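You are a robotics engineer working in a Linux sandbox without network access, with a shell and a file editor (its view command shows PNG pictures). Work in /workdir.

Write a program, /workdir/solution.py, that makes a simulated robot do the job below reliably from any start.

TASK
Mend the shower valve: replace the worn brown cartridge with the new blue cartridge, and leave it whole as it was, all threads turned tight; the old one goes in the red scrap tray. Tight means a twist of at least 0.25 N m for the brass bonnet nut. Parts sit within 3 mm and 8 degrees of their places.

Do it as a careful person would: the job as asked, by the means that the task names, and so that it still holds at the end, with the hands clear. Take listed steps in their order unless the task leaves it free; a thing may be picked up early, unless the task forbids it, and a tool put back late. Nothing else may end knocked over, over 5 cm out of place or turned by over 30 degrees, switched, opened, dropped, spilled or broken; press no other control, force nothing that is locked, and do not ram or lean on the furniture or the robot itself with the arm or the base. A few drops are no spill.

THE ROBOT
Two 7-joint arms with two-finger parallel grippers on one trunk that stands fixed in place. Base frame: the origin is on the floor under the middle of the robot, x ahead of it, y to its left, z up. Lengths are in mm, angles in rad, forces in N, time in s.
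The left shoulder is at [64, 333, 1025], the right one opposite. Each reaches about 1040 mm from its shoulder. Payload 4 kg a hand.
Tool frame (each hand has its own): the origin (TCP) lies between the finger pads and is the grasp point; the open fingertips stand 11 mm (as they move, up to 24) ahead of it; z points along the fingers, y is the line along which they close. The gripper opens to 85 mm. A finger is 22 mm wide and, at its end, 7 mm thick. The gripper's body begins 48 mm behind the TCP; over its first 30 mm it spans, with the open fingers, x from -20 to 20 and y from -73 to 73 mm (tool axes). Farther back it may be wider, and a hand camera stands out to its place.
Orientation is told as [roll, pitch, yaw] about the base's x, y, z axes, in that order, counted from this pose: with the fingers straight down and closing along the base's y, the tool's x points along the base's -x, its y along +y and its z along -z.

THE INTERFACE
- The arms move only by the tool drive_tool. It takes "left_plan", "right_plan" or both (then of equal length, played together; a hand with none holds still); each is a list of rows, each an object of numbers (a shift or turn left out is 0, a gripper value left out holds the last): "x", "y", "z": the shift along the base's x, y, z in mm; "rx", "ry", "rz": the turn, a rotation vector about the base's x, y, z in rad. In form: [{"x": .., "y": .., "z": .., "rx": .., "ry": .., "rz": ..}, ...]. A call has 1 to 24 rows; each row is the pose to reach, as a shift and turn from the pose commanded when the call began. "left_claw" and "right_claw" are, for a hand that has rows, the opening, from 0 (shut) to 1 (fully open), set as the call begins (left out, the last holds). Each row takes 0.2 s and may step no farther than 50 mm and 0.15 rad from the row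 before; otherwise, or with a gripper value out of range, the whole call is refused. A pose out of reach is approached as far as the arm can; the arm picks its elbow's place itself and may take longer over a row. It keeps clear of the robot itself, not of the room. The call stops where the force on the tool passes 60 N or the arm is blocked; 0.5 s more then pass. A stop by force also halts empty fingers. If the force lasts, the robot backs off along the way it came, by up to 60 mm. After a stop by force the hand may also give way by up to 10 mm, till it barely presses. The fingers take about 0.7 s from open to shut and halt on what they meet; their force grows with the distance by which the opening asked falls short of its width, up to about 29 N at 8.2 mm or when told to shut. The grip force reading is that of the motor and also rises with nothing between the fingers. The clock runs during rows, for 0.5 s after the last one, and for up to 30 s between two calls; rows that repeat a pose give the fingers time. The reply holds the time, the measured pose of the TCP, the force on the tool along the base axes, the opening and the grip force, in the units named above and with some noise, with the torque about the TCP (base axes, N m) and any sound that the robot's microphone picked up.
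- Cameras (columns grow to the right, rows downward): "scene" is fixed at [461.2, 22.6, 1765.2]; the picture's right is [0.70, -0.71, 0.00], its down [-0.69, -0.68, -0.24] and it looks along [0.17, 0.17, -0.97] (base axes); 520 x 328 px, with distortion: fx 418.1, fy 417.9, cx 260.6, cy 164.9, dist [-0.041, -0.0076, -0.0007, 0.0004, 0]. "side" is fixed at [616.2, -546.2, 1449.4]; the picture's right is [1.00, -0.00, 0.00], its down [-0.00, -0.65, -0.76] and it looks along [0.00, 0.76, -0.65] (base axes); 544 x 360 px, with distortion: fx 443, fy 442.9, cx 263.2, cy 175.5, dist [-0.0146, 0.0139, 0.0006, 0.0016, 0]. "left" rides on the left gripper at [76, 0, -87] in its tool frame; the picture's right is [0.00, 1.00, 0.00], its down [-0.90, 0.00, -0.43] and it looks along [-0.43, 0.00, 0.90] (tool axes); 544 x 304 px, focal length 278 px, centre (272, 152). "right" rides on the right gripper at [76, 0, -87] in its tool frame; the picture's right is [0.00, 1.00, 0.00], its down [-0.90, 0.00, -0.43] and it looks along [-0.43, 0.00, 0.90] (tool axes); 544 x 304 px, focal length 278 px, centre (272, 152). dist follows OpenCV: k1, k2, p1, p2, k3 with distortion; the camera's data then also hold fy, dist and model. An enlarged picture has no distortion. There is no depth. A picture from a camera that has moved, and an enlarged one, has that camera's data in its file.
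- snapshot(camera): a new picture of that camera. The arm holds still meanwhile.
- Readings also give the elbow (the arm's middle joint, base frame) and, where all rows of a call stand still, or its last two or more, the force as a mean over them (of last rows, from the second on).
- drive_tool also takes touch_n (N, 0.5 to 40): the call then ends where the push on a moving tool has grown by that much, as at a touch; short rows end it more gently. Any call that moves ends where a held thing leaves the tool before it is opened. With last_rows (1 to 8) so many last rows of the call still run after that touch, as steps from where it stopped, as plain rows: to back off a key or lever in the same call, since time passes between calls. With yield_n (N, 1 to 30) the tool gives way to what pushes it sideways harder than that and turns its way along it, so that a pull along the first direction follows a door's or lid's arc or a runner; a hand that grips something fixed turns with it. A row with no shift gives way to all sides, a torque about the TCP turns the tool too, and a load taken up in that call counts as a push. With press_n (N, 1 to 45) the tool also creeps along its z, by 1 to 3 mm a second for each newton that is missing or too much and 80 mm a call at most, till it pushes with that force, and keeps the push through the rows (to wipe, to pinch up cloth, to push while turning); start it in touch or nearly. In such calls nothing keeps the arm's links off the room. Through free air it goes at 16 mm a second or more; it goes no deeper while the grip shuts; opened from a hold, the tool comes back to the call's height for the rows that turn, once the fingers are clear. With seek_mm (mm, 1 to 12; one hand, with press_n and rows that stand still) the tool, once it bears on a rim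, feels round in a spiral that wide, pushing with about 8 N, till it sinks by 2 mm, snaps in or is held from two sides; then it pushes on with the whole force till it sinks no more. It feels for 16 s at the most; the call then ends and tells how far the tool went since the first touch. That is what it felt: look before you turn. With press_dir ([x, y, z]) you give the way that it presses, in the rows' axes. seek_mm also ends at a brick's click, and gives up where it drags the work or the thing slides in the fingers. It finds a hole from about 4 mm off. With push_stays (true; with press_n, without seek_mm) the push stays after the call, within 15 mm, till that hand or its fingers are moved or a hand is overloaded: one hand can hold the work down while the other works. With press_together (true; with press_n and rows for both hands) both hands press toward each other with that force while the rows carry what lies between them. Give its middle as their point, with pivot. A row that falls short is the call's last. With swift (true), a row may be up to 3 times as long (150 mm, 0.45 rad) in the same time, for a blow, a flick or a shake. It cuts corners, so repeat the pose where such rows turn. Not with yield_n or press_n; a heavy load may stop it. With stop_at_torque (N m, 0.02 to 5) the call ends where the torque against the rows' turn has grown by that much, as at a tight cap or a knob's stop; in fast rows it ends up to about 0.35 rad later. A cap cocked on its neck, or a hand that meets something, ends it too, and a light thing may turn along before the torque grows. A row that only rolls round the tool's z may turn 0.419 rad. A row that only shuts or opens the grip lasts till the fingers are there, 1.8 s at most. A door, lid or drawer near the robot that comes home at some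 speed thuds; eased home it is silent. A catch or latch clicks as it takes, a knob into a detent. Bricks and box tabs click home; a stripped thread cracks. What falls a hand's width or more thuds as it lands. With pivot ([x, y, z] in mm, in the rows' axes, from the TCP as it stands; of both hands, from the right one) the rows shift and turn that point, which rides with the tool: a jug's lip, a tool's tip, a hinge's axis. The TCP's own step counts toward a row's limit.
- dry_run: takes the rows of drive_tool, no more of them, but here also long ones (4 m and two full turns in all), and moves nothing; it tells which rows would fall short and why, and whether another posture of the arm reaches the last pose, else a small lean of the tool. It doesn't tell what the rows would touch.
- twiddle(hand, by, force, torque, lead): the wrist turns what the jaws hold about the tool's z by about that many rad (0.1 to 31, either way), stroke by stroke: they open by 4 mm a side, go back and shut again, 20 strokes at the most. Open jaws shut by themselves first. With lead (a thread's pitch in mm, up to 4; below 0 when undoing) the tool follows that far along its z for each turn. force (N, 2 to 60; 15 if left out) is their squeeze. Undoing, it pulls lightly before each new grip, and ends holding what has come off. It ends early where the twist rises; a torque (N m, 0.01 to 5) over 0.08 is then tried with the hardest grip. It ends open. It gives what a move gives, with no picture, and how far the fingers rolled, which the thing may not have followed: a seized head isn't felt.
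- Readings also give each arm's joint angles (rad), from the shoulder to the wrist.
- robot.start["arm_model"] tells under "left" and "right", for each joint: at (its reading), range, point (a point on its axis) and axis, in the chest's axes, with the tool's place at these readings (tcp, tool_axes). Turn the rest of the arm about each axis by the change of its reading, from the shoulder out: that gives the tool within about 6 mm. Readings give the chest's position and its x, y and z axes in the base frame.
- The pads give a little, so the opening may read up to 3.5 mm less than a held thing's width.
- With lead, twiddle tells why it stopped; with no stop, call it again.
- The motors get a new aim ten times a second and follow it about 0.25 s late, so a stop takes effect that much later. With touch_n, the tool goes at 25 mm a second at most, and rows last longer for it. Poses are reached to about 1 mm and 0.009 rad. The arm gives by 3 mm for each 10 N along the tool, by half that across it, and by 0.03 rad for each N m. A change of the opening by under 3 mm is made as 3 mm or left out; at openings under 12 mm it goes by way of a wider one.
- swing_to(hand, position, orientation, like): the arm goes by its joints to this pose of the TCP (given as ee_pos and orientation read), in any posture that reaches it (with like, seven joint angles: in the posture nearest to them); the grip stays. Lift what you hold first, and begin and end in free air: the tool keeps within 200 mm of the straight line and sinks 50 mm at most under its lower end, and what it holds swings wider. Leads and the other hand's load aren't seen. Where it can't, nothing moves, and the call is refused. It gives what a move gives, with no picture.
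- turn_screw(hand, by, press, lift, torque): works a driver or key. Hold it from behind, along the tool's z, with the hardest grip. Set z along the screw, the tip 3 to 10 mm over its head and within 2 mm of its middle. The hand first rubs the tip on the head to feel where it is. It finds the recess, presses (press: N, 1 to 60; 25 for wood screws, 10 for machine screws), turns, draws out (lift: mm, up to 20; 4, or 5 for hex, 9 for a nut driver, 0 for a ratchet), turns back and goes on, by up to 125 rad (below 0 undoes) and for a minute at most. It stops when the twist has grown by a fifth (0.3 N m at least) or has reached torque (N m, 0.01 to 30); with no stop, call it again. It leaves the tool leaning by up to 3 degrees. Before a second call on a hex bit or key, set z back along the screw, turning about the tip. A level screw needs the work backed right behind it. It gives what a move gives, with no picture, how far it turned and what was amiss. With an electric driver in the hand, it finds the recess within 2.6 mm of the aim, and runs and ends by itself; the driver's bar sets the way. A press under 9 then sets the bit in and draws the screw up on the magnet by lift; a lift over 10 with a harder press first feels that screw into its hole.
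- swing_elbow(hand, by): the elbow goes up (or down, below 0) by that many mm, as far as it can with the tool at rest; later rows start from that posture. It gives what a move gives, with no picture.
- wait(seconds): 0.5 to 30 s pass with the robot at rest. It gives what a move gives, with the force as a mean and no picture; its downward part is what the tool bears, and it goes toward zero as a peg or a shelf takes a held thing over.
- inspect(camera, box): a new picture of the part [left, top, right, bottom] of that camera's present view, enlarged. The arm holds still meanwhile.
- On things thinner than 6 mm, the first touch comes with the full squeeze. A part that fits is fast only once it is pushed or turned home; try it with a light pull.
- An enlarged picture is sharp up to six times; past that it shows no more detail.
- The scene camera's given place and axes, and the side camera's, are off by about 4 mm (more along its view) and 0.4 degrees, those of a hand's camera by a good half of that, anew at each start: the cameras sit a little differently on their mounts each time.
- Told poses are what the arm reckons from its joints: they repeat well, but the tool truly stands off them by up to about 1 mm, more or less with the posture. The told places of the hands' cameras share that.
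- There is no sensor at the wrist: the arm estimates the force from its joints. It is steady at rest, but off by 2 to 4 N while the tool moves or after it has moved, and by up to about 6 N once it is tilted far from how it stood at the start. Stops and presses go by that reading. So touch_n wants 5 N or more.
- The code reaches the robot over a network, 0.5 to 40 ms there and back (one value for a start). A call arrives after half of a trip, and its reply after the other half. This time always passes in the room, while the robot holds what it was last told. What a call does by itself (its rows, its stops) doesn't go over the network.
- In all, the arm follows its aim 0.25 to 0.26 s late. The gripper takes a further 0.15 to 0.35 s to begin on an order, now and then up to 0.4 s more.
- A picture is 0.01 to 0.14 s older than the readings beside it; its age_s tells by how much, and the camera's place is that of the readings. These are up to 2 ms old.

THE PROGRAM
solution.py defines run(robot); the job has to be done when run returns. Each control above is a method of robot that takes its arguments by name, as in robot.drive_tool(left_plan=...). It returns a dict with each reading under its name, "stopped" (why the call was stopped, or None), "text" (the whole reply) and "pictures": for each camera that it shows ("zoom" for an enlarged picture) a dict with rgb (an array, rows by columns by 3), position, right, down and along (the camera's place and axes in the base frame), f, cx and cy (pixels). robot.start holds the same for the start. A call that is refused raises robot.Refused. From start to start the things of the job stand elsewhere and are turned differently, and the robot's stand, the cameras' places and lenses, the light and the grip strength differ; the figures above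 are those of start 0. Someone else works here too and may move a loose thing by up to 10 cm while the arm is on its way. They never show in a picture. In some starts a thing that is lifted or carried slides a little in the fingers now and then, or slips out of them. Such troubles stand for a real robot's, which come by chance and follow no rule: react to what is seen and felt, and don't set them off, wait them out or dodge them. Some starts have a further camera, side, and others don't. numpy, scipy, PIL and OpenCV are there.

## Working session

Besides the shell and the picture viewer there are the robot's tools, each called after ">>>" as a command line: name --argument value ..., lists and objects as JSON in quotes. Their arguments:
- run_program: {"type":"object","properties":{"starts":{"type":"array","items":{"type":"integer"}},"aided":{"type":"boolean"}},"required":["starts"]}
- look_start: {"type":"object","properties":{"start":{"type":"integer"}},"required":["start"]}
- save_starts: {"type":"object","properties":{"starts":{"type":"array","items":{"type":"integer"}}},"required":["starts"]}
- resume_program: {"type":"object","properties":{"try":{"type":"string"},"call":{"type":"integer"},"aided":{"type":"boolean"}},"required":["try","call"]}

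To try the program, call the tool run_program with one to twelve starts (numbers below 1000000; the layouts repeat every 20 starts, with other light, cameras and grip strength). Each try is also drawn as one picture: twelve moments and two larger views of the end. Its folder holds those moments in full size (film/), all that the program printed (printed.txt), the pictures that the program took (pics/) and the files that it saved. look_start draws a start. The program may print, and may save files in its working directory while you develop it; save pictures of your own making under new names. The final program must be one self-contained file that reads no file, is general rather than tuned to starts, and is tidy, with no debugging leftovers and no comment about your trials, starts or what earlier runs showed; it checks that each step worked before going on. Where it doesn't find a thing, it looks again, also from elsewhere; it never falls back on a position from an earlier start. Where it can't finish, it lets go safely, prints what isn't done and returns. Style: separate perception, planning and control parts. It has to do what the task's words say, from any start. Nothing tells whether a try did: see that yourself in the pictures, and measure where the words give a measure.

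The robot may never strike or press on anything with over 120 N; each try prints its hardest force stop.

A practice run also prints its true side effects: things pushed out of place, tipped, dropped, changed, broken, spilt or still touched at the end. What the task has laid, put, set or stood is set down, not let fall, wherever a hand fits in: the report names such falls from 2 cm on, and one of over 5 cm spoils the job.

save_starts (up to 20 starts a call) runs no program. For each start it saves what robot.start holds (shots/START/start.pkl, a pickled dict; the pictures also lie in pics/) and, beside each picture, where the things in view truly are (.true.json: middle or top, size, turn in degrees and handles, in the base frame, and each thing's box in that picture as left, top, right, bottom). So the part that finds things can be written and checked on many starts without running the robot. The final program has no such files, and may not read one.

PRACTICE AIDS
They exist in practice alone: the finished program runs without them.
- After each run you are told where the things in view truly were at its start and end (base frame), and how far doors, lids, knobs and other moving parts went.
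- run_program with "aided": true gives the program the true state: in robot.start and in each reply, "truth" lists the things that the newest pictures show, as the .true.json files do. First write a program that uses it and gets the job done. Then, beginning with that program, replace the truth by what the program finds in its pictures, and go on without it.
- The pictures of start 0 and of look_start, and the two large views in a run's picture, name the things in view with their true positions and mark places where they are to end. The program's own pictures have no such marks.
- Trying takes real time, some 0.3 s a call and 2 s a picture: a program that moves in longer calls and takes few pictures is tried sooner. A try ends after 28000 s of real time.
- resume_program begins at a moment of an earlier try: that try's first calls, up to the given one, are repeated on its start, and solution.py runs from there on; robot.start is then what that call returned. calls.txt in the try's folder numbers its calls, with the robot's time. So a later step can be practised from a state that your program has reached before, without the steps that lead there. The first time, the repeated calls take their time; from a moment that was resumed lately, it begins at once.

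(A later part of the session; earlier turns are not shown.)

View /workdir/runs/044_start78/film.png

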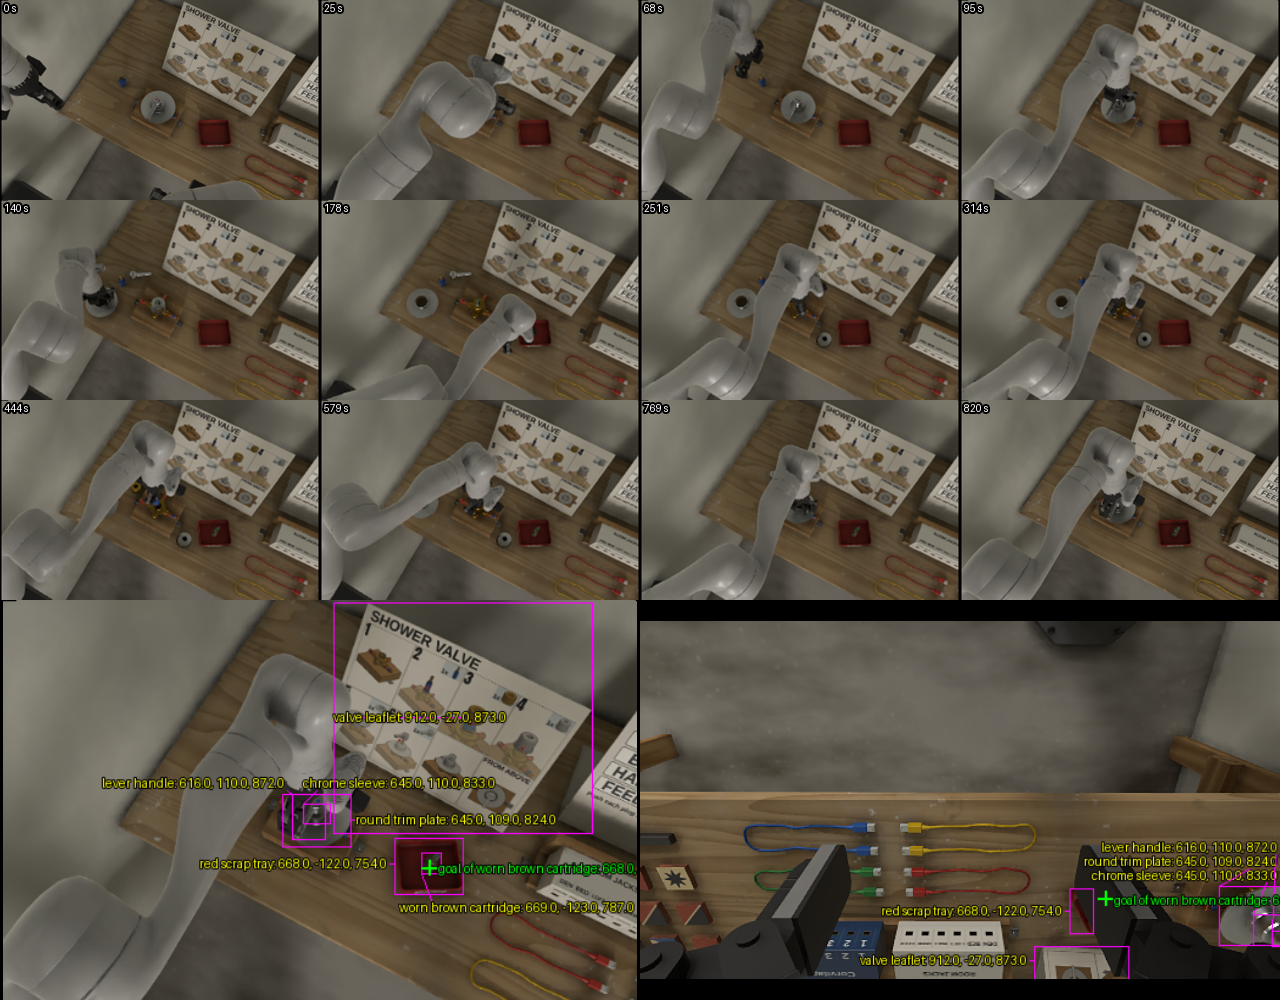

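```bash
cd /workdir && sed -n 1180,1769p solution.py
```

```text
        stopped = self.reply["stopped"]
        if stopped and "left the tool" in stopped:
            raise Slip("the part slipped out of the fingers")
        return stopped

    def drive(self, rows, opening=None, **options):
        """Rows are shifts and turns, six numbers each, from the pose last commanded."""
        options[f"{self.hand}_plan"] = [dict(zip(("x", "y", "z", "rx", "ry", "rz"), map(float, row))) for row in rows]
        if opening is not None:
            options[f"{self.hand}_claw"] = opening / FULL_OPENING
        return self.call("drive_tool", **options)

    def follow(self, poses, pace=40, **options):
        """Goes through the poses at so many mm a row at most, and comes to rest."""
        path = [self.pose]
        for pose in poses:
            last = path[-1]
            length = max(np.linalg.norm((pose - last)[:3, 3]) / pace, np.linalg.norm(turn_between(last, pose)) / 0.125)
            count = int(np.ceil(length - 0.05))
            path += [between(last, pose, (index + 1) / count) for index in range(count)]
        path = path[1:] + [poses[-1]]
        for first in range(0, len(path), self.ROWS_PER_CALL):
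            base = self.pose
            if first and not self.is_at(path[first - 1]):
                return "it fell short"
            rows = [np.r_[(pose - base)[:3, 3], turn_between(base, pose)] for pose in path[first:][:self.ROWS_PER_CALL]]
            stopped = self.drive(rows, **options)
            if stopped:
                return stopped
        return None

    def is_at(self, pose):
        return np.linalg.norm((pose - self.pose)[:3, 3]) < 8 and np.linalg.norm(turn_between(pose, self.pose)) < 0.04

    def fly(self, poses, pace=40, **options):
        """Follows poses through free air."""
        stopped = self.follow(poses, pace, **options)
        if stopped or not self.is_at(poses[-1]):
            raise Mishap(f"the hand did not get through ({stopped or 'it fell short'})")

    def nudge(self, vector, pace=5, **options):
        """Shifts the commanded pose, so that a load on the tool stays as it is."""
        return self.follow([shift(vector) @ self.pose], pace, **options)

    def roll(self, angle, rise=0.0, **options):
        """Turns the tool, pointing down, about the vertical."""
        shares = np.linspace(0, 1, 2 + int(abs(angle) / 0.3))[1:]
        return self.drive([np.r_[share * rise * Z, share * angle * Z] for share in shares], **options)

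    def set_opening(self, opening):
        self.drive([np.zeros(6)], opening)

    def swing(self, pose, like):
        """Goes by the joints to a tool pose, in the posture nearest to these joint angles."""
        orientation = Rotation.from_matrix(pose[:3, :3] @ np.diag([-1, 1, -1])).as_euler("xyz")
        try:
            self.call("swing_to", hand=self.hand, position=(pose[:3, 3] - self.bias).tolist(),
                      orientation=orientation.tolist(), like=like.tolist())
        except self.robot.Refused:
            print("The arm keeps its posture.")


class Camera:
    """The camera on an arm's hand."""

    def __init__(self, arm):
        self.arm, self.first = arm, arm.robot.start["pictures"][arm.hand]
        self.mount, self.error, self.records = None, np.eye(4), []
        self.register(self.first)

    def register(self, picture):
        """Fits the told mount, and the bias of the arm's readings, to all pictures so far."""
        self.records.append((self.arm.reading, camera_pose(picture)))
        tools, eyes = map(np.array, zip(*self.records))
        rows = [np.hstack([tool[:3, :3], np.eye(3)]) for tool in tools] + [0.2 * np.eye(6)[3:]]
        place, self.arm.bias = np.split(
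            np.linalg.lstsq(np.vstack(rows), np.r_[(eyes - tools)[:, :3, 3].ravel(), 0, 0, 0], rcond=None)[0], 2)
        axes = Rotation.from_matrix(tools[:, :3, :3].transpose(0, 2, 1) @ eyes[:, :3, :3]).mean()
        self.mount = pose_of(axes.as_matrix(), place)

    def tool_of(self, view):
        return view.told @ inverse(self.mount)

    def view_of(self, picture, screens):
        self.register(picture)
        view = View(picture, self.error, screens)
        view.screens.append((finger_shape(round(self.arm.opening) + 1), self.tool_of(view)))
        return view

    def wide(self, screens=()):
        return self.view_of(self.arm.robot.snapshot(camera=self.arm.hand)["pictures"][self.arm.hand], screens)

    def close(self, point, radius, screens=()):
        """An enlarged view of what lies within a radius of a point."""
        local = apply(inverse(self.arm.pose @ self.mount @ self.error), point)
        size, scale = np.array(self.first["rgb"].shape[1::-1]), self.first["f"] / max(local[2], 30)
        half = size / 2 * np.clip(2 * radius * scale / size[1], 1 / 6, 1)
        centre = np.clip((self.first["cx"], self.first["cy"]) + local[:2] * scale, half, size - half)
        box = np.r_[centre - half, centre + half].astype(int).tolist()
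        return self.view_of(self.arm.robot.inspect(camera=self.arm.hand, box=box)["pictures"]["zoom"], screens)


# ======================================================================================
# The job
# ======================================================================================

TIGHTENING_TORQUE, LEAST_TORQUE = 0.45, 0.33
ATTEMPTS = 14


class Lookout:
    """Takes the camera to where it sees things, and keeps the bench up to date."""

    def __init__(self, arm, kinematics, parts):
        self.arm, self.kinematics, self.camera = arm, kinematics, Camera(arm)
        self.bench = self.planner = self.views = None
        self.parts = parts

    def travel(self, pose, opening=FULL_OPENING, margin=25):
        """Moves the empty hand."""
        start = self.arm.pose
        if self.bench is None or self.bench.ground is None:
            poses = list(self.kinematics.path(start, pose, 35))
        else:
            poses = self.planner.route(start, pose, hand_cloud(FULL_OPENING), margin, pace=35)
        self.arm.fly(poses, opening=opening)

    def lean_elbow(self):
        angles = self.arm.read("joint angles")
        eased = None if self.kinematics.is_easy(angles) else self.kinematics.eased(angles)
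        if eased is not None:
            self.arm.swing(self.arm.pose, eased)

    def untangle(self):
        """Raises the empty hand and swings the arm out of a posture in which it cannot follow rows."""
        if self.kinematics.is_tangled(self.arm.read("joint angles")):
            self.arm.nudge(200 * Z - 60 * Y, pace=20, touch_n=20)
            pose = survey_poses(self.bench.valve[:3, 3], self.kinematics.shoulder)[0]
            self.arm.swing(pose, self.kinematics.EASY_POSTURE)

    def overview(self, place):
        views = []
        for pose in survey_poses(place, self.kinematics.shoulder):
            self.travel(pose)
            views.append(self.camera.wide())
            self.lean_elbow()
        return views

    def find_valve(self):
        """Finds the valve, and calibrates the camera on it."""
        in_reach = self.kinematics.shoulder + (480, -170, -215)
        self.arm.follow([pose_of(self.arm.pose[:3, :3], in_reach + (-100, 50, 300))])
        self.arm.follow([turn(Z * self.arm.read("joint angles")[6] * share, self.arm.pose[:3, 3]) @ self.arm.pose
                         for share in (0.5, 1)])
        self.lean_elbow()
        for offset in ((0, 0, 0), (-60, 30, 0), (100, 0, 0), (0, -250, 0)):
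            score, place = locate_valve(self.overview(in_reach + offset), in_reach + offset)
            if score > 0.4 and self.measure_valve(place):
                return
        raise Unfinished("the valve was not found")

    def measure_valve(self, place):
        handle, plate, sleeve = outer = self.parts[:3]
        view = self.camera.close(place + handle.seat * Z, 85)
        self.bench = Bench(upright(place, lever_yaw(view, place + handle.seat * Z)), self.parts)
        self.planner = Planner(self.kinematics, self.bench, self.camera.mount)
        for part in outer:
            part.pose = self.bench.seat_of(part)
        self.survey()
        views = self.views_of(place + 55 * Z, 55, count=5, spread=0.7)
        sizes = [(5, 5, 5, 0.01, 0.01, 0.05), (5, 5, 5, 0, 0, 0), (5, 5, 5, 0, 0, 0)]
        error, poses = calibrate(views, [(part.shape, part.pose, freedom_along(np.eye(4), size))
                                         for part, size in zip(outer, sizes)])
        if min(rate(views, part.shape, pose) for part, pose in zip(outer[:2], poses)) < 0.45:
            self.bench = None
            return False
        self.camera.error = error
        flange = (poses[1][:3, 3] - plate.seat * Z + poses[2][:3, 3] - sleeve.seat * Z) / 2
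        self.bench.valve = upright(flange, yaw_of(poses[0]))
        for part in self.parts[:5]:
            part.pose = self.bench.seat_of(part)
        return True

    def survey(self):
        self.views = self.overview(self.bench.valve[:3, 3])
        self.bench.find_tray(self.views)
        self.bench.map_table(self.views)

    def views_of(self, point, radius, count=2, screens=(), margin=25, **options):
        views = []
        for pose in self.planner.looks(point, count, self.arm.pose, margin, **options):
            self.travel(pose, margin=margin)
            views.append(self.camera.close(point, radius, screens))
            self.lean_elbow()
        return views

    def is_shown(self, views, part, score, pose):
        """Whether a fit is good. The two cartridges differ by their colour alone."""
        return (score > part.least_score and not self.bench.is_sunk(part.shape, pose)
                and (self.bench.blueness(views, part.shape, pose) > 0.06) == (part.colour == "blue"))

    def examine(self, part, guess, count=2):
        """Looks for a part about where it is thought to be. Gives whether it is there."""
        part.pose, part.heading = guess, yaw_of(guess)
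        views = self.views_of(part.middle, part.shape.radius + 12, count, self.bench.things(part))
        score, pose = fit_near(views, part, guess) if views else (0, None)
        part.pose = pose if self.is_shown(views, part, score, pose) else None
        return part.pose is not None

    def find(self, part, earlier_views):
        """Searches the table for a part: in the last survey, in a new one, then from farther back."""
        for offset in (None, 0, 110):
            views = self.views if offset is None else self.overview(self.bench.valve[:3, 3] + offset * X)
            self.bench.map_table(self.views + views)
            for lead in self.bench.leads(part, views, views if offset else earlier_views):
                if self.follow_lead(part, lead):
                    self.bench.map_table(self.views + views)
                    return
        raise Unfinished(f"the {part.name} was not found")

    def follow_lead(self, part, lead):
        """Looks closely at a place, keeping well above what may stand there. Gives whether the part is there."""
        views = self.views_of(lead, 80, screens=self.bench.things(part), distance=230, margin=70)
        fits = [(fit_lying, np.r_[lead[:2], self.bench.level]), (fit_tumbled, lead + 15 * Z)]
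        if np.hypot(*(lead - self.bench.valve[:3, 3])[:2]) < 60:
            fits.insert(0, (fit_hanging, apply(self.bench.valve, STEM_TIP * Z)))
        for fit, place in fits if views else []:
            score, pose = fit(views, part, place)
            if self.is_shown(views, part, score, pose) and self.examine(part, pose):
                return True
        return False


class Fitter:
    """Moves the parts. While one is in the hand, its pose on the bench is None."""

    def __init__(self, arm, lookout, nut):
        self.arm, self.lookout, self.nut = arm, lookout, nut
        self.camera, self.bench, self.planner = lookout.camera, lookout.bench, lookout.planner
        self.grip = self.held = None
        self.is_tight = True

    # ---- Where parts are to go: for each place, the choices and whether the part is there

    def on_table(self, part):
        return tilt_of(part.pose) < 0.1 and abs(part.pose[2, 3] - self.bench.level) < 5

    def in_tray(self, part):
        if self.bench.tray is None:
            return False
        points = apply(inverse(self.bench.tray) @ part.pose, part.shape.points)
        return np.all(np.abs(points.mean(0)[:2]) < (48, 38)) and points[:, 2].min() < TRAY_FLOOR + 5

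    def on_seat(self, part):
        miss = inverse(self.bench.seat_of(part)) @ part.pose
        return (np.hypot(*miss[:2, 3]) < 2.3 and abs(miss[2, 3]) < 2.3 and tilt_of(miss) < 0.08
                and (self.is_tight or part is not self.nut)
                and (part.is_round or abs(yaw_of(miss)) < (0.2 if part.is_keyed else 0.07)))

    def park(self, part):
        self.move(part, self.planner.spots, self.on_table)

    def scrap(self, part):
        self.move(part, self.tray_spots, self.in_tray)

    def mount(self, part):
        self.move(part, self.planner.seats, self.on_seat)

    def tray_spots(self, part):
        if self.bench.tray is None:
            raise Mishap("the tray was not seen")
        return self.planner.tray_spots(part)

    def move(self, part, choices_for, is_there):
        """Moves a part till the camera shows it where it is to be."""
        shunned, earlier_views, troubled = [], None, False
        for attempt in range(ATTEMPTS):
            try:
                if troubled:
                    self.free_hand(part)
                    self.lookout.untangle()
                if attempt and part.pose is not None:
                    self.lookout.examine(part, part.pose, count=3)
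                self.lookout.survey()
                if part.pose is None:
                    self.lookout.find(part, earlier_views or self.lookout.views)
                earlier_views, troubled = self.lookout.views, False
                if not is_there(part):
                    self.transfer(part, choices_for, shunned)
                if part.pose is not None and is_there(part):
                    return
            except Mishap as mishap:
                print(f"With the {part.name}: {mishap}.")
                troubled = True
        raise Unfinished(f"the {part.name} could not be brought to its place")

    def transfer(self, part, choices_for, shunned):
        """Moves a part once. The grip stays among the shunned ones unless all goes well."""
        choices = self.take(part, choices_for, shunned)
        if choices is None:
            self.drag(part)
            return
        self.lift(part)
        target = self.planner.placing(part, self.grip._replace(pose=inverse(self.held)), choices)
        if target is None:
            raise Mishap("it lies too awkwardly in the hand")
        self.carry(part, target)
        if self.bench.is_on_axis(target):
            self.insert(part, target)
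            self.release(part)
            part.pose = target
            if part is self.nut:
                self.tighten()
        else:
            self.set_down(part, target)
            part.pose = part.settled(self.release(part))
        shunned.pop()
        self.lookout.examine(part, part.pose)

    def drag(self, part):
        """Draws a part that cannot be gripped into the open, with the fingertips on its top."""
        tool, way = self.planner.drag_for(part) or (None, None)
        if tool is None or self.in_tray(part):
            raise Mishap("the hand finds no way to it")
        self.lookout.travel(shift(15 * Z) @ tool, opening=0)
        if self.lower_to_touch(40):
            rows = [np.r_[share * way, 0, 0, 0] for share in np.linspace(0, 1, 12)]
            self.arm.drive(rows, press_n=7, press_dir=[0, 0, -1])
        self.arm.nudge(50 * Z, pace=10)
        self.lookout.examine(part, shift(0.75 * way) @ part.pose)

    def free_hand(self, part):
        """Lets go safely after a mishap, and notes where the part may be. Until the part is clear
        of other things, the fingers may have shut on one of those: then nothing is carried off."""
        if self.held is not None:
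            pose = self.arm.pose @ self.held
            gap = self.gap_below(part, pose)
            if self.is_holding() and gap > 5:
                part.pose = part.settled(self.put_aside(part))
                return
            seated = pose_of(pose[:3, :3], self.bench.seat_of(part)[:3, 3])
            self.held, part.pose = None, seated if self.bench.is_on_axis(pose) else shift(-gap * Z) @ pose
            if self.is_holding():
                self.lower_to_touch(100)
        self.arm.set_opening(min(self.arm.opening + 12, FULL_OPENING))
        self.arm.nudge(-45 * self.arm.pose[:3, 2], touch_n=20)

    def put_aside(self, part):
        """Sets the held part down on the table as it hangs, and gives its pose there."""
        try:
            self.raise_clear(part)
            attitude = pose_of((self.arm.pose @ self.held)[:3, :3])
            target = self.planner.placing(part, self.grip._replace(pose=inverse(self.held)),
                                          self.planner.spots(part, [(attitude, 0)]))
            if target is not None:
                self.carry(part, target)
            self.lower_to_touch(200)
        except Mishap as mishap:
            print(f"With the {part.name}: {mishap}.")
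        return self.release(part)

    # ---- Taking

    def take(self, part, choices_for, shunned):
        """Grips a part, and gives the choices of where to bring it in that grip, or None without one."""
        for _ in range(5):
            choices = choices_for(part)
            grip = self.planner.grip_for(part, choices, shunned) if choices else None
            if grip is None:
                grip, choices = self.planner.detour_for(part, shunned) or (None, None)
            if grip is None:
                return None
            shunned.append(grip)
            self.lookout.travel(part.pose @ grip.pose @ shift(-grip.backoff * Z), grip.opening)
            shunned.pop()
            if self.lies_still(part):
                break
        self.grip = grip
        shunned.append(grip)
        if part is self.nut and self.bench.is_on_axis(part.pose):
            self.unscrew()
        else:
            self.close_on(part)
        return choices

    def close_on(self, part):
        wanted = part.pose @ self.grip.pose
        touched = self.arm.follow([wanted @ shift(-self.grip.backoff * Z), wanted], pace=8, touch_n=10)
        if touched and np.linalg.norm((wanted - self.arm.pose)[:3, 3]) > 3:
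            raise Mishap("the fingers met something on their way")
        if touched:
            self.arm.nudge(1.5 * Z)
        self.shut_fingers()
        miss = inverse(self.arm.pose) @ wanted
        swing = turn_between(np.eye(4), miss) * Y
        self.held, part.pose = shift(miss[:3, 3] * (1, 0, 1)) @ turn(swing) @ inverse(self.grip.pose), None

    def lies_still(self, part):
        """Looks at a part again from over it. Gives whether it is where it was last seen."""
        score, pose = fit_slid(self.camera.close(part.middle, part.shape.radius + 15, self.bench.things(part)), part)
        if score < part.least_score - 0.05:
            part.pose = None
            raise Mishap("it is no longer where it was")
        moved = np.abs(apply(pose, part.shape.points) - apply(part.pose, part.shape.points)).max()
        part.pose = pose
        return moved < 2.5

    def shut_fingers(self):
        self.arm.set_opening(0)
        if not -6.5 < self.arm.opening - self.grip.width < 3.5:
            raise Mishap("the fingers did not close on it as they should")

    def is_holding(self):
        return self.arm.opening > 2.5 and self.arm.read("grip_force") > 10

    def check_hold(self, part):
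        """Measures how the part lies in the hand."""
        if not self.is_holding():
            raise Slip("it is no longer between the fingers")
        view = self.camera.close(apply(self.arm.pose @ self.held, part.shape.middle), part.shape.radius + 8)
        score, held = fit_held(view, part, self.camera.tool_of(view), self.held, self.grip.reach)
        if score < part.least_score - 0.1:
            raise Mishap("the camera does not show how it lies in the hand")
        self.held = held

    # ---- Carrying

    def gap_below(self, part, pose):
        return self.bench.clearance(self.bench.heights(), part.solid, [pose])[0]

    def raise_clear(self, part):
        """Draws the held part straight up till it is clear of all under it. Gives whether it had to."""
        missing = 14 - self.gap_below(part, self.arm.pose @ self.held)
        if missing > 4 and self.arm.nudge(missing * Z):
            raise Mishap("it does not come free")
        return missing > 4

    def lift(self, part):
        while self.raise_clear(part):
            self.check_hold(part)

    def carry(self, part, target):
        """Brings the held part to just over where it is to go."""
        above = shift((14 - min(self.gap_below(part, target), 0)) * Z) @ target
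        cloud = np.concatenate([hand_cloud(self.grip.width), apply(self.held, part.solid)])
        self.arm.fly(self.planner.route(self.arm.pose, above @ inverse(self.held), cloud, 14, 20, low=True), 20)
        self.check_hold(part)

    # ---- Setting down and fitting

    def foot(self):
        return (self.arm.pose @ self.held)[:3, 3]

    def lower_to_touch(self, depth, force=6):
        """Lowers the hand by so much at most, slowly at the end. Gives whether it touched."""
        touched = depth > 14 and self.arm.nudge((12 - depth) * Z, touch_n=force)
        return bool(touched or self.arm.nudge(-min(depth, 12) * Z, pace=2, touch_n=force))

    def set_down(self, part, target):
        if self.bench.tray is not None and np.hypot(*(target - self.bench.tray)[:2, 3]) < 60:
            before = self.bench.tray
            if self.bench.find_tray([self.camera.wide()]) and np.hypot(*(before - self.bench.tray)[:2, 3]) > 12:
                target = shift((self.bench.tray - before)[:3, 3]) @ target
                self.carry(part, target)
        self.arm.follow([shift(10 * Z) @ target @ inverse(self.held)], pace=8, touch_n=8)
        if not self.lower_to_touch(24) or self.foot()[2] - target[2, 3] > 12:
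            raise Mishap("it did not come to rest where it should")

    def insert(self, part, target):
        home = target[2, 3] + (THREAD_LENGTH if part is self.nut else 0)
        for _ in range(3):
            self.line_up(part, target)
            if self.slide_home(part, home):
                return
            self.lift(part)
        raise Mishap("it does not go onto the valve")

    def line_up(self, part, target):
        """Brings the part's foot over the valve's axis. The arm heeds small shifts best while it moves."""
        self.arm.follow([shift((self.foot()[2] - target[2, 3]) * Z) @ target @ inverse(self.held)])
        for gap in (10, 8, 6, 4.5, 3, 2):
            miss = np.r_[target[:2, 3], self.bench.valve[2, 3] + part.entry + gap] - self.foot()
            if self.arm.nudge(miss, touch_n=8):
                return

    def slide_home(self, part, home):
        """Lowers the part to its seat, feeling for the way where it sticks. Gives whether it got there."""
        def is_home():
            self.lower_to_touch(self.foot()[2] - home + 5)
            is_inside = self.foot()[2] < self.bench.valve[2, 3] + part.entry - 3
            if part.push and is_inside:
                self.arm.nudge((home - self.foot()[2] - 25) * Z, pace=3, touch_n=part.push)
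            return self.foot()[2] < home + 4

        if is_home():
            return True
        self.arm.nudge(2 * Z)
        self.arm.drive([np.zeros(6)] * 4, press_n=12, press_dir=[0, 0, -1], seek_mm=3)
        for swing in (0, 0.07, -0.14, 0.21, -0.28):
            if swing:
                self.arm.nudge(3 * Z)
                self.arm.follow([turn(Z * swing, self.foot()) @ self.arm.pose], stop_at_torque=0.2)
            if is_home():
                return True
        return False

    def release(self, part):
        """Opens the hand and backs off, out of the way of a part that is to tip over. Gives the pose
        in which the part was left."""
        pose, self.held = self.arm.pose @ self.held, None
        room = part.shape.radius * 1.5 * (1 < tilt_of(pose) < part.righting_tilt)
        self.arm.set_opening(self.grip.opening)
        self.arm.nudge(-(self.grip.backoff + room) * self.arm.pose[:3, 2], pace=10)
        return pose

    # ---- The bonnet nut

    def around_nut(self):
        """Brings the open fingers round the nut, with the wrist in the middle of its range."""
        height = self.nut.seat + THREAD_LENGTH + 5 + fingertips_ahead(self.grip.width)
        poses = [self.bench.valve @ upright(height * Z, yaw) @ DOWN for yaw in round_about(12)]
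        pose = min(poses, key=lambda option: abs(self.lookout.kinematics.twist(option)))
        if self.arm.pose[2, 3] > pose[2, 3] + 15:
            self.lookout.travel(shift(35 * Z) @ pose, self.grip.opening)
        if self.arm.follow([pose], pace=8, opening=self.grip.opening, touch_n=10):
            raise Mishap("the fingers met something on their way")
        return pose

    def unscrew(self):
        """Undoes the nut by half turns, with a light pull after each, and ends holding it."""
        middle, self.is_tight = self.around_nut(), False
        for stroke in range(24):
            if stroke == 12:
                self.arm.follow([middle])
                self.arm.call("twiddle", hand=self.arm.hand, by=-3, lead=-THREAD_PITCH, force=60)
            start = turn(-Z * np.pi / 2, middle[:3, 3]) @ middle
            self.arm.follow([middle, start], opening=self.grip.opening)
            self.shut_fingers()
            height = self.arm.pose[2, 3]
            self.arm.roll(np.pi, rise=THREAD_PITCH / 2 + 1.5, stop_at_torque=1.5)
            self.arm.nudge(4 * Z, pace=2)
            if self.arm.pose[2, 3] - height > 4.5:
                loose = self.bench.seat_of(self.nut) @ shift(THREAD_LENGTH * Z)
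                self.held, self.nut.pose = inverse(middle) @ loose, None
                return
            self.arm.nudge(-5.5 * Z)
            self.arm.set_opening(self.grip.opening)
        raise Unfinished("the bonnet nut does not come off")

    def tighten(self):
        """Screws the nut down till the twist has risen to the tightening torque."""
        for _ in range(8):
            self.around_nut()
            stopped = self.arm.call("twiddle", hand=self.arm.hand, by=8, lead=THREAD_PITCH, force=30,
                                    torque=TIGHTENING_TORQUE)
            slipping = re.search(r"at about ([\d.]+) N m", stopped or "")
            if stopped and "rose to the torque" in stopped or slipping and float(slipping[1]) > LEAST_TORQUE:
                self.is_tight = True
                self.arm.set_opening(self.grip.opening)
                self.arm.nudge(40 * Z, pace=10)
                return
        raise Mishap("it does not turn tight")


def run(robot):
    arm, idle_arm = Arm(robot, "left"), Arm(robot, "right")
    kinematics = Kinematics(robot.start["arm_model"]["left"], np.array(robot.start["chest position"]))
    handle, plate, sleeve, nut, old, new = parts = make_parts()
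    lookout = Lookout(arm, kinematics, parts)
    tasks = [(f"take off the {part.name}", Fitter.park, part) for part in (handle, plate, sleeve, nut)]
    tasks += [("put the old cartridge in the tray", Fitter.scrap, old)]
    tasks += [(f"fit the {part.name}", Fitter.mount, part) for part in (new, nut, sleeve, plate, handle)]
    fitter = None
    try:
        idle_arm.follow([pose_of(idle_arm.pose[:3, :3], kinematics.shoulder * (1, -1, 1) + (240, -70, 125))])
        lookout.find_valve()
        lookout.survey()
        lookout.find(new, lookout.views)
        fitter = Fitter(arm, lookout, nut)
        while tasks:
            _, action, part = tasks[0]
            action(fitter, part)
            tasks.pop(0)
        print("The valve is mended.")
    except (Mishap, Unfinished, robot.Refused) as trouble:
        print(f"Stopped: {trouble}. Not done: {'; '.join(task[0] for task in tasks)}.")
        if fitter is not None:
            with contextlib.suppress(Mishap, robot.Refused):
                fitter.free_hand(tasks[0][2])
```

```bash
cd /workdir && ls runs/044_start78/pics | wc -l && ls runs/044_start78/pics | tail -8 && tail -5 runs/044_start78/calls.txt && ls dev && awk '{print}' runs/044_start87/calls.txt | awk '{if (prev!="" && $2-prev>12) print $0, "dt", $2-prev; prev=$2}'
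```

```text
204
424_zoom.json
424_zoom.png
427_zoom.json
427_zoom.png
441_zoom.json
441_zoom.png
443_zoom.json
443_zoom.png
389 814.9 s drive_tool
390 816.6 s drive_tool
391 816.6 s inspect
392 819.9 s drive_tool
393 819.9 s inspect
base.py
cal0.pkl
cal0.py
data.py
dims.py
drop.py
drop2.py
hough.py
inhand.py
last.sh
mkresume.py
o1.txt
o2.txt
offl.py
opt.py
ov.py
rb.py
resume.py
story.py
t_25.py
t_27.py
t_60.py
t_60b.py
t_bench.py
t_col.py
t_det.py
t_det2.py
t_front.py
t_h.py
t_held.py
t_hue.py
t_lead.py
t_map.py
t_mc.py
t_path.py
t_perch.py
t_plan.py
t_sw.py
t_valve.py
t_wall.py
t_x.py
wood.py
wrap.py
x_torque.py
268 540.3 s twiddle dt 36.9
270 579.9 s twiddle dt 36.1
272 620.1 s twiddle dt 36.7
274 638.6 s twiddle dt 15
356 798.3 s drive_tool dt 30.2
363 832.4 s drive_tool dt 26.4
368 866.7 s drive_tool dt 27.1
372 896.0 s drive_tool dt 25.7
376 926.6 s drive_tool dt 27.2
385 963.0 s drive_tool dt 27
392 996.1 s drive_tool dt 25.6
```

```bash
cd /workdir && sed -n 150,300p runs/044_start78/calls.txt | awk '{printf "%s:%s:%s  ", $1,$2,substr($4,1,5)} END{print ""}'; ls runs/044_start78/pics | grep png | tr '\n' ' '
```

```text
150:284.9:drive  151:288.5:drive  152:289.6:drive  153:290.7:drive  154:292.0:drive  155:296.5:drive  156:298.5:drive  157:300.3:drive  158:303.9:drive  159:305.0:drive  160:306.1:drive  161:307.2:drive  162:311.7:drive  163:313.6:drive  164:315.4:drive  165:319.0:drive  166:320.1:drive  167:321.2:drive  168:322.4:drive  169:326.9:drive  170:328.8:drive  171:330.1:drive  172:333.7:drive  173:334.8:drive  174:338.2:drive  175:338.2:inspe  176:343.4:drive  177:343.4:inspe  178:345.6:drive  179:346.9:drive  180:348.2:drive  181:349.3:drive  182:350.8:drive  183:352.4:drive  184:352.5:inspe  185:354.6:swing  186:357.6:drive  187:357.6:inspe  188:359.1:swing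  189:363.0:drive  190:363.0:snaps  191:365.1:drive  192:365.2:snaps  193:370.7:drive  194:370.7:inspe  195:373.5:drive  196:374.9:drive  197:377.6:drive  198:377.6:inspe  199:381.0:drive  200:381.0:inspe  201:387.1:drive  202:387.2:inspe  203:389.2:snaps  204:390.3:drive  205:391.6:drive  206:393.5:drive  207:394.6:drive  208:395.8:drive  209:398.3:drive  210:399.7:drive  211:399.7:inspe  212:402.3:drive  213:402.3:inspe  214:406.8:drive  215:407.7:drive  216:407.8:inspe  217:409.6:swing  218:415.8:drive  219:415.8:snaps  220:417.7:swing  221:419.8:drive  222:419.9:snaps  223:422.1:drive  224:422.2:snaps  225:424.3:drive  226:424.3:snaps  227:430.5:drive  228:430.6:inspe  229:433.5:drive  230:434.8:drive  231:436.3:drive  232:436.4:inspe  233:443.7:drive  234:444.6:drive  235:444.7:inspe  236:448.5:drive  237:449.4:drive  238:450.3:drive  239:451.2:drive  240:452.1:drive  241:453.1:drive  242:454.0:drive  243:455.5:drive  244:459.4:drive  245:461.4:drive  246:462.9:drive  247:464.3:drive  248:464.3:inspe  249:465.8:swing  250:469.1:drive  251:469.1:inspe  252:472.4:drive  253:472.5:snaps  254:474.6:drive  255:474.6:snaps  256:477.8:drive  257:477.8:inspe  258:480.3:drive  259:482.1:drive  260:483.5:drive  261:483.5:inspe  262:486.2:drive  263:487.7:drive  264:490.2:drive  265:491.4:drive  266:491.4:inspe  267:493.1:swing  268:495.6:drive  269:495.7:inspe  270:499.2:drive  271:499.2:inspe  272:501.3:swing  273:506.6:drive  274:507.7:drive  275:507.7:snaps  276:509.8:drive  277:509.8:snaps  278:513.7:drive  279:513.7:inspe  280:516.2:drive  281:518.0:drive  282:519.3:drive  283:519.3:inspe  284:524.8:drive  285:524.9:inspe  286:527.1:drive  287:530.2:drive  288:531.1:drive  289:532.0:drive  290:532.9:drive  291:533.8:drive  292:534.8:drive  293:536.2:drive  294:537.5:drive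  295:539.1:drive  296:540.8:drive  297:542.9:drive  298:579.3:twidd  299:582.8:drive  300:618.8:twidd  
000_left.png 000_right.png 000_scene.png 000_side.png 009_left.png 012_left.png 013_zoom.png 015_left.png 019_left.png 021_zoom.png 025_zoom.png 028_zoom.png 030_zoom.png 034_zoom.png 039_left.png 041_left.png 044_zoom.png 046_zoom.png 050_zoom.png 053_zoom.png 057_left.png 059_left.png 062_zoom.png 067_zoom.png 071_zoom.png 078_zoom.png 081_zoom.png 083_left.png 086_left.png 088_zoom.png 093_zoom.png 096_zoom.png 103_zoom.png 105_zoom.png 108_left.png 110_left.png 112_zoom.png 117_zoom.png 120_zoom.png 127_zoom.png 130_zoom.png 132_left.png 134_left.png 136_zoom.png 210_zoom.png 212_zoom.png 220_zoom.png 223_zoom.png 226_left.png 228_left.png 230_zoom.png 235_zoom.png 237_zoom.png 239_zoom.png 240_left.png 249_zoom.png 251_zoom.png 254_zoom.png 258_left.png 261_left.png 263_left.png 265_left.png 267_zoom.png 271_zoom.png 275_zoom.png 288_zoom.png 292_zoom.png 294_left.png 296_left.png 298_zoom.png 302_zoom.png 307_zoom.png 311_zoom.png 313_zoom.png 317_left.png 319_left.png 321_zoom.png 325_zoom.png 328_zoom.png 354_zoom.png 357_zoom.png 359_left.png 362_left.png 364_zoom.png 368_zoom.png 370_zoom.png 383_zoom.png 386_zoom.png 388_left.png 390_left.png 392_zoom.png 396_zoom.png 398_zoom.png 412_zoom.png 414_zoom.png 416_left.png 418_left.png 420_zoom.png 424_zoom.png 427_zoom.png 441_zoom.png 443_zoom.png 
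```

```bash
cd /workdir && python3 - <<'E'
from PIL import Image, ImageDraw
names="235_zoom 237_zoom 239_zoom 240_left 249_zoom 251_zoom 254_zoom 258_left 298_zoom 302_zoom 307_zoom 311_zoom 313_zoom 317_left 321_zoom 325_zoom".split()
W,H=380,212
im=Image.new("RGB",(W*4,H*4))
for i,n in enumerate(names):
    p=Image.open(f"runs/044_start78/pics/{n}.png").convert("RGB").resize((W,H))
    ImageDraw.Draw(p).text((4,4),n,fill=(255,255,0))
    im.paste(p,(i%4*W,i//4*H))
im.save("tmp/s78.jpg",quality=88)
E
```

```text
(no output)
```

View /workdir/tmp/s78.jpg

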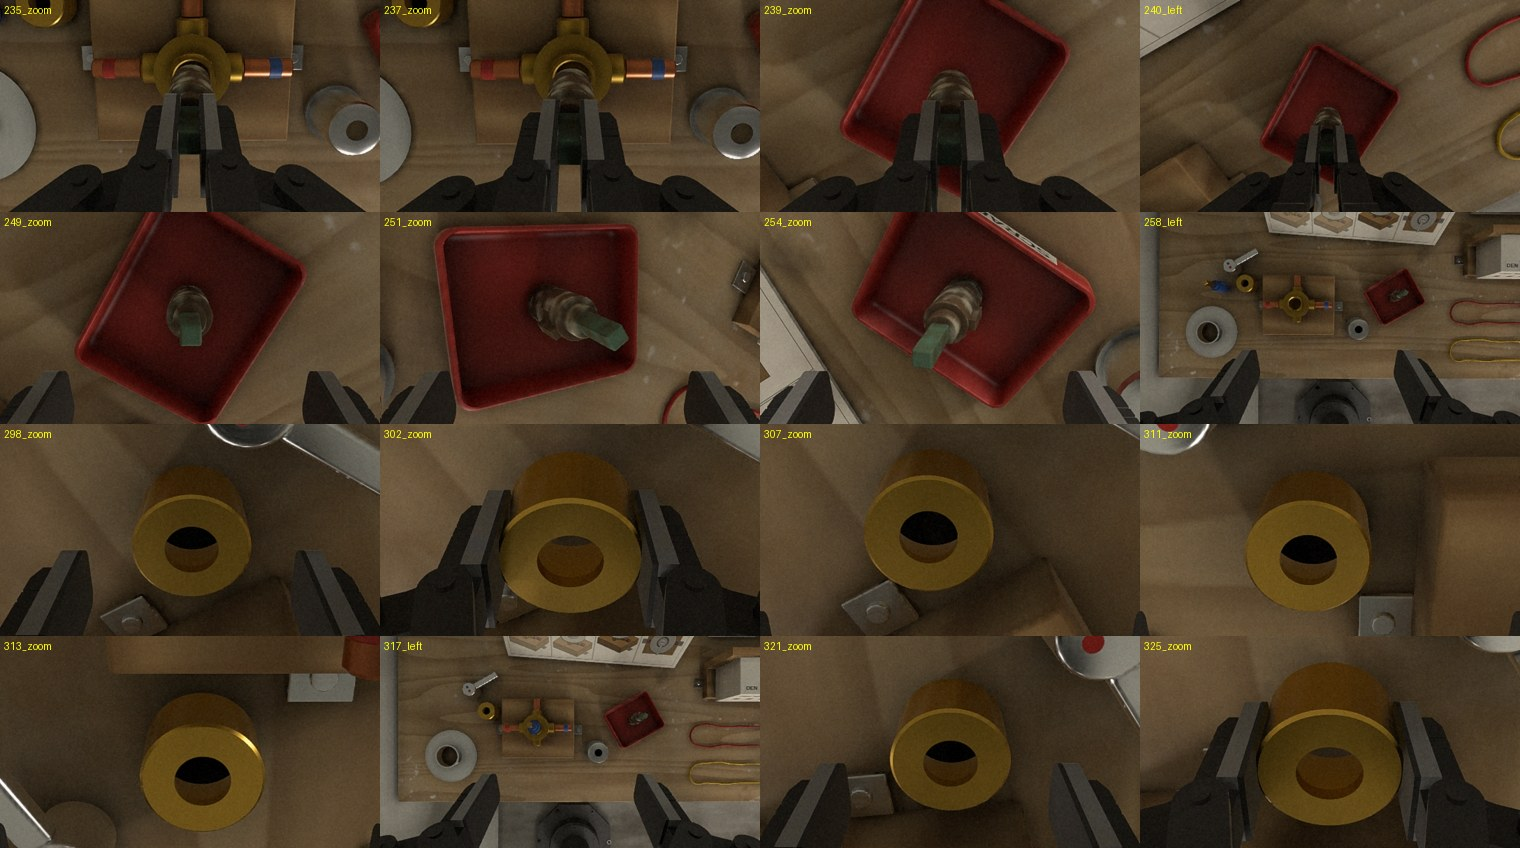

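```bash
cd /workdir && cmp solution.py runs/044_start87/solution.py && echo identical && grep -nE "open\(|pickle|truth|\.save\(|imwrite|time\.sleep" solution.py; grep -niE "#.*(trial|start [0-9]|earlier run|debug)" solution.py; sed -n 1,25p solution.py
```

```text
identical
"""Replaces the cartridge of a shower valve with the robot's left arm.

The file runs from the general to the particular: geometry, the parts, perception, planning,
control and the job. Lengths are in mm, angles in rad, and a pose is a 4 x 4 matrix.
"""
import contextlib
import functools
import itertools
import re
from collections import namedtuple

import cv2
import numpy as np
from scipy import ndimage
from scipy.spatial.transform import Rotation

# ======================================================================================
# Geometry
# ======================================================================================

X, Y, Z = np.eye(3)


def unit(vectors):
    return vectors / (np.linalg.norm(vectors, axis=-1, keepdims=True) + 1e-12)
```

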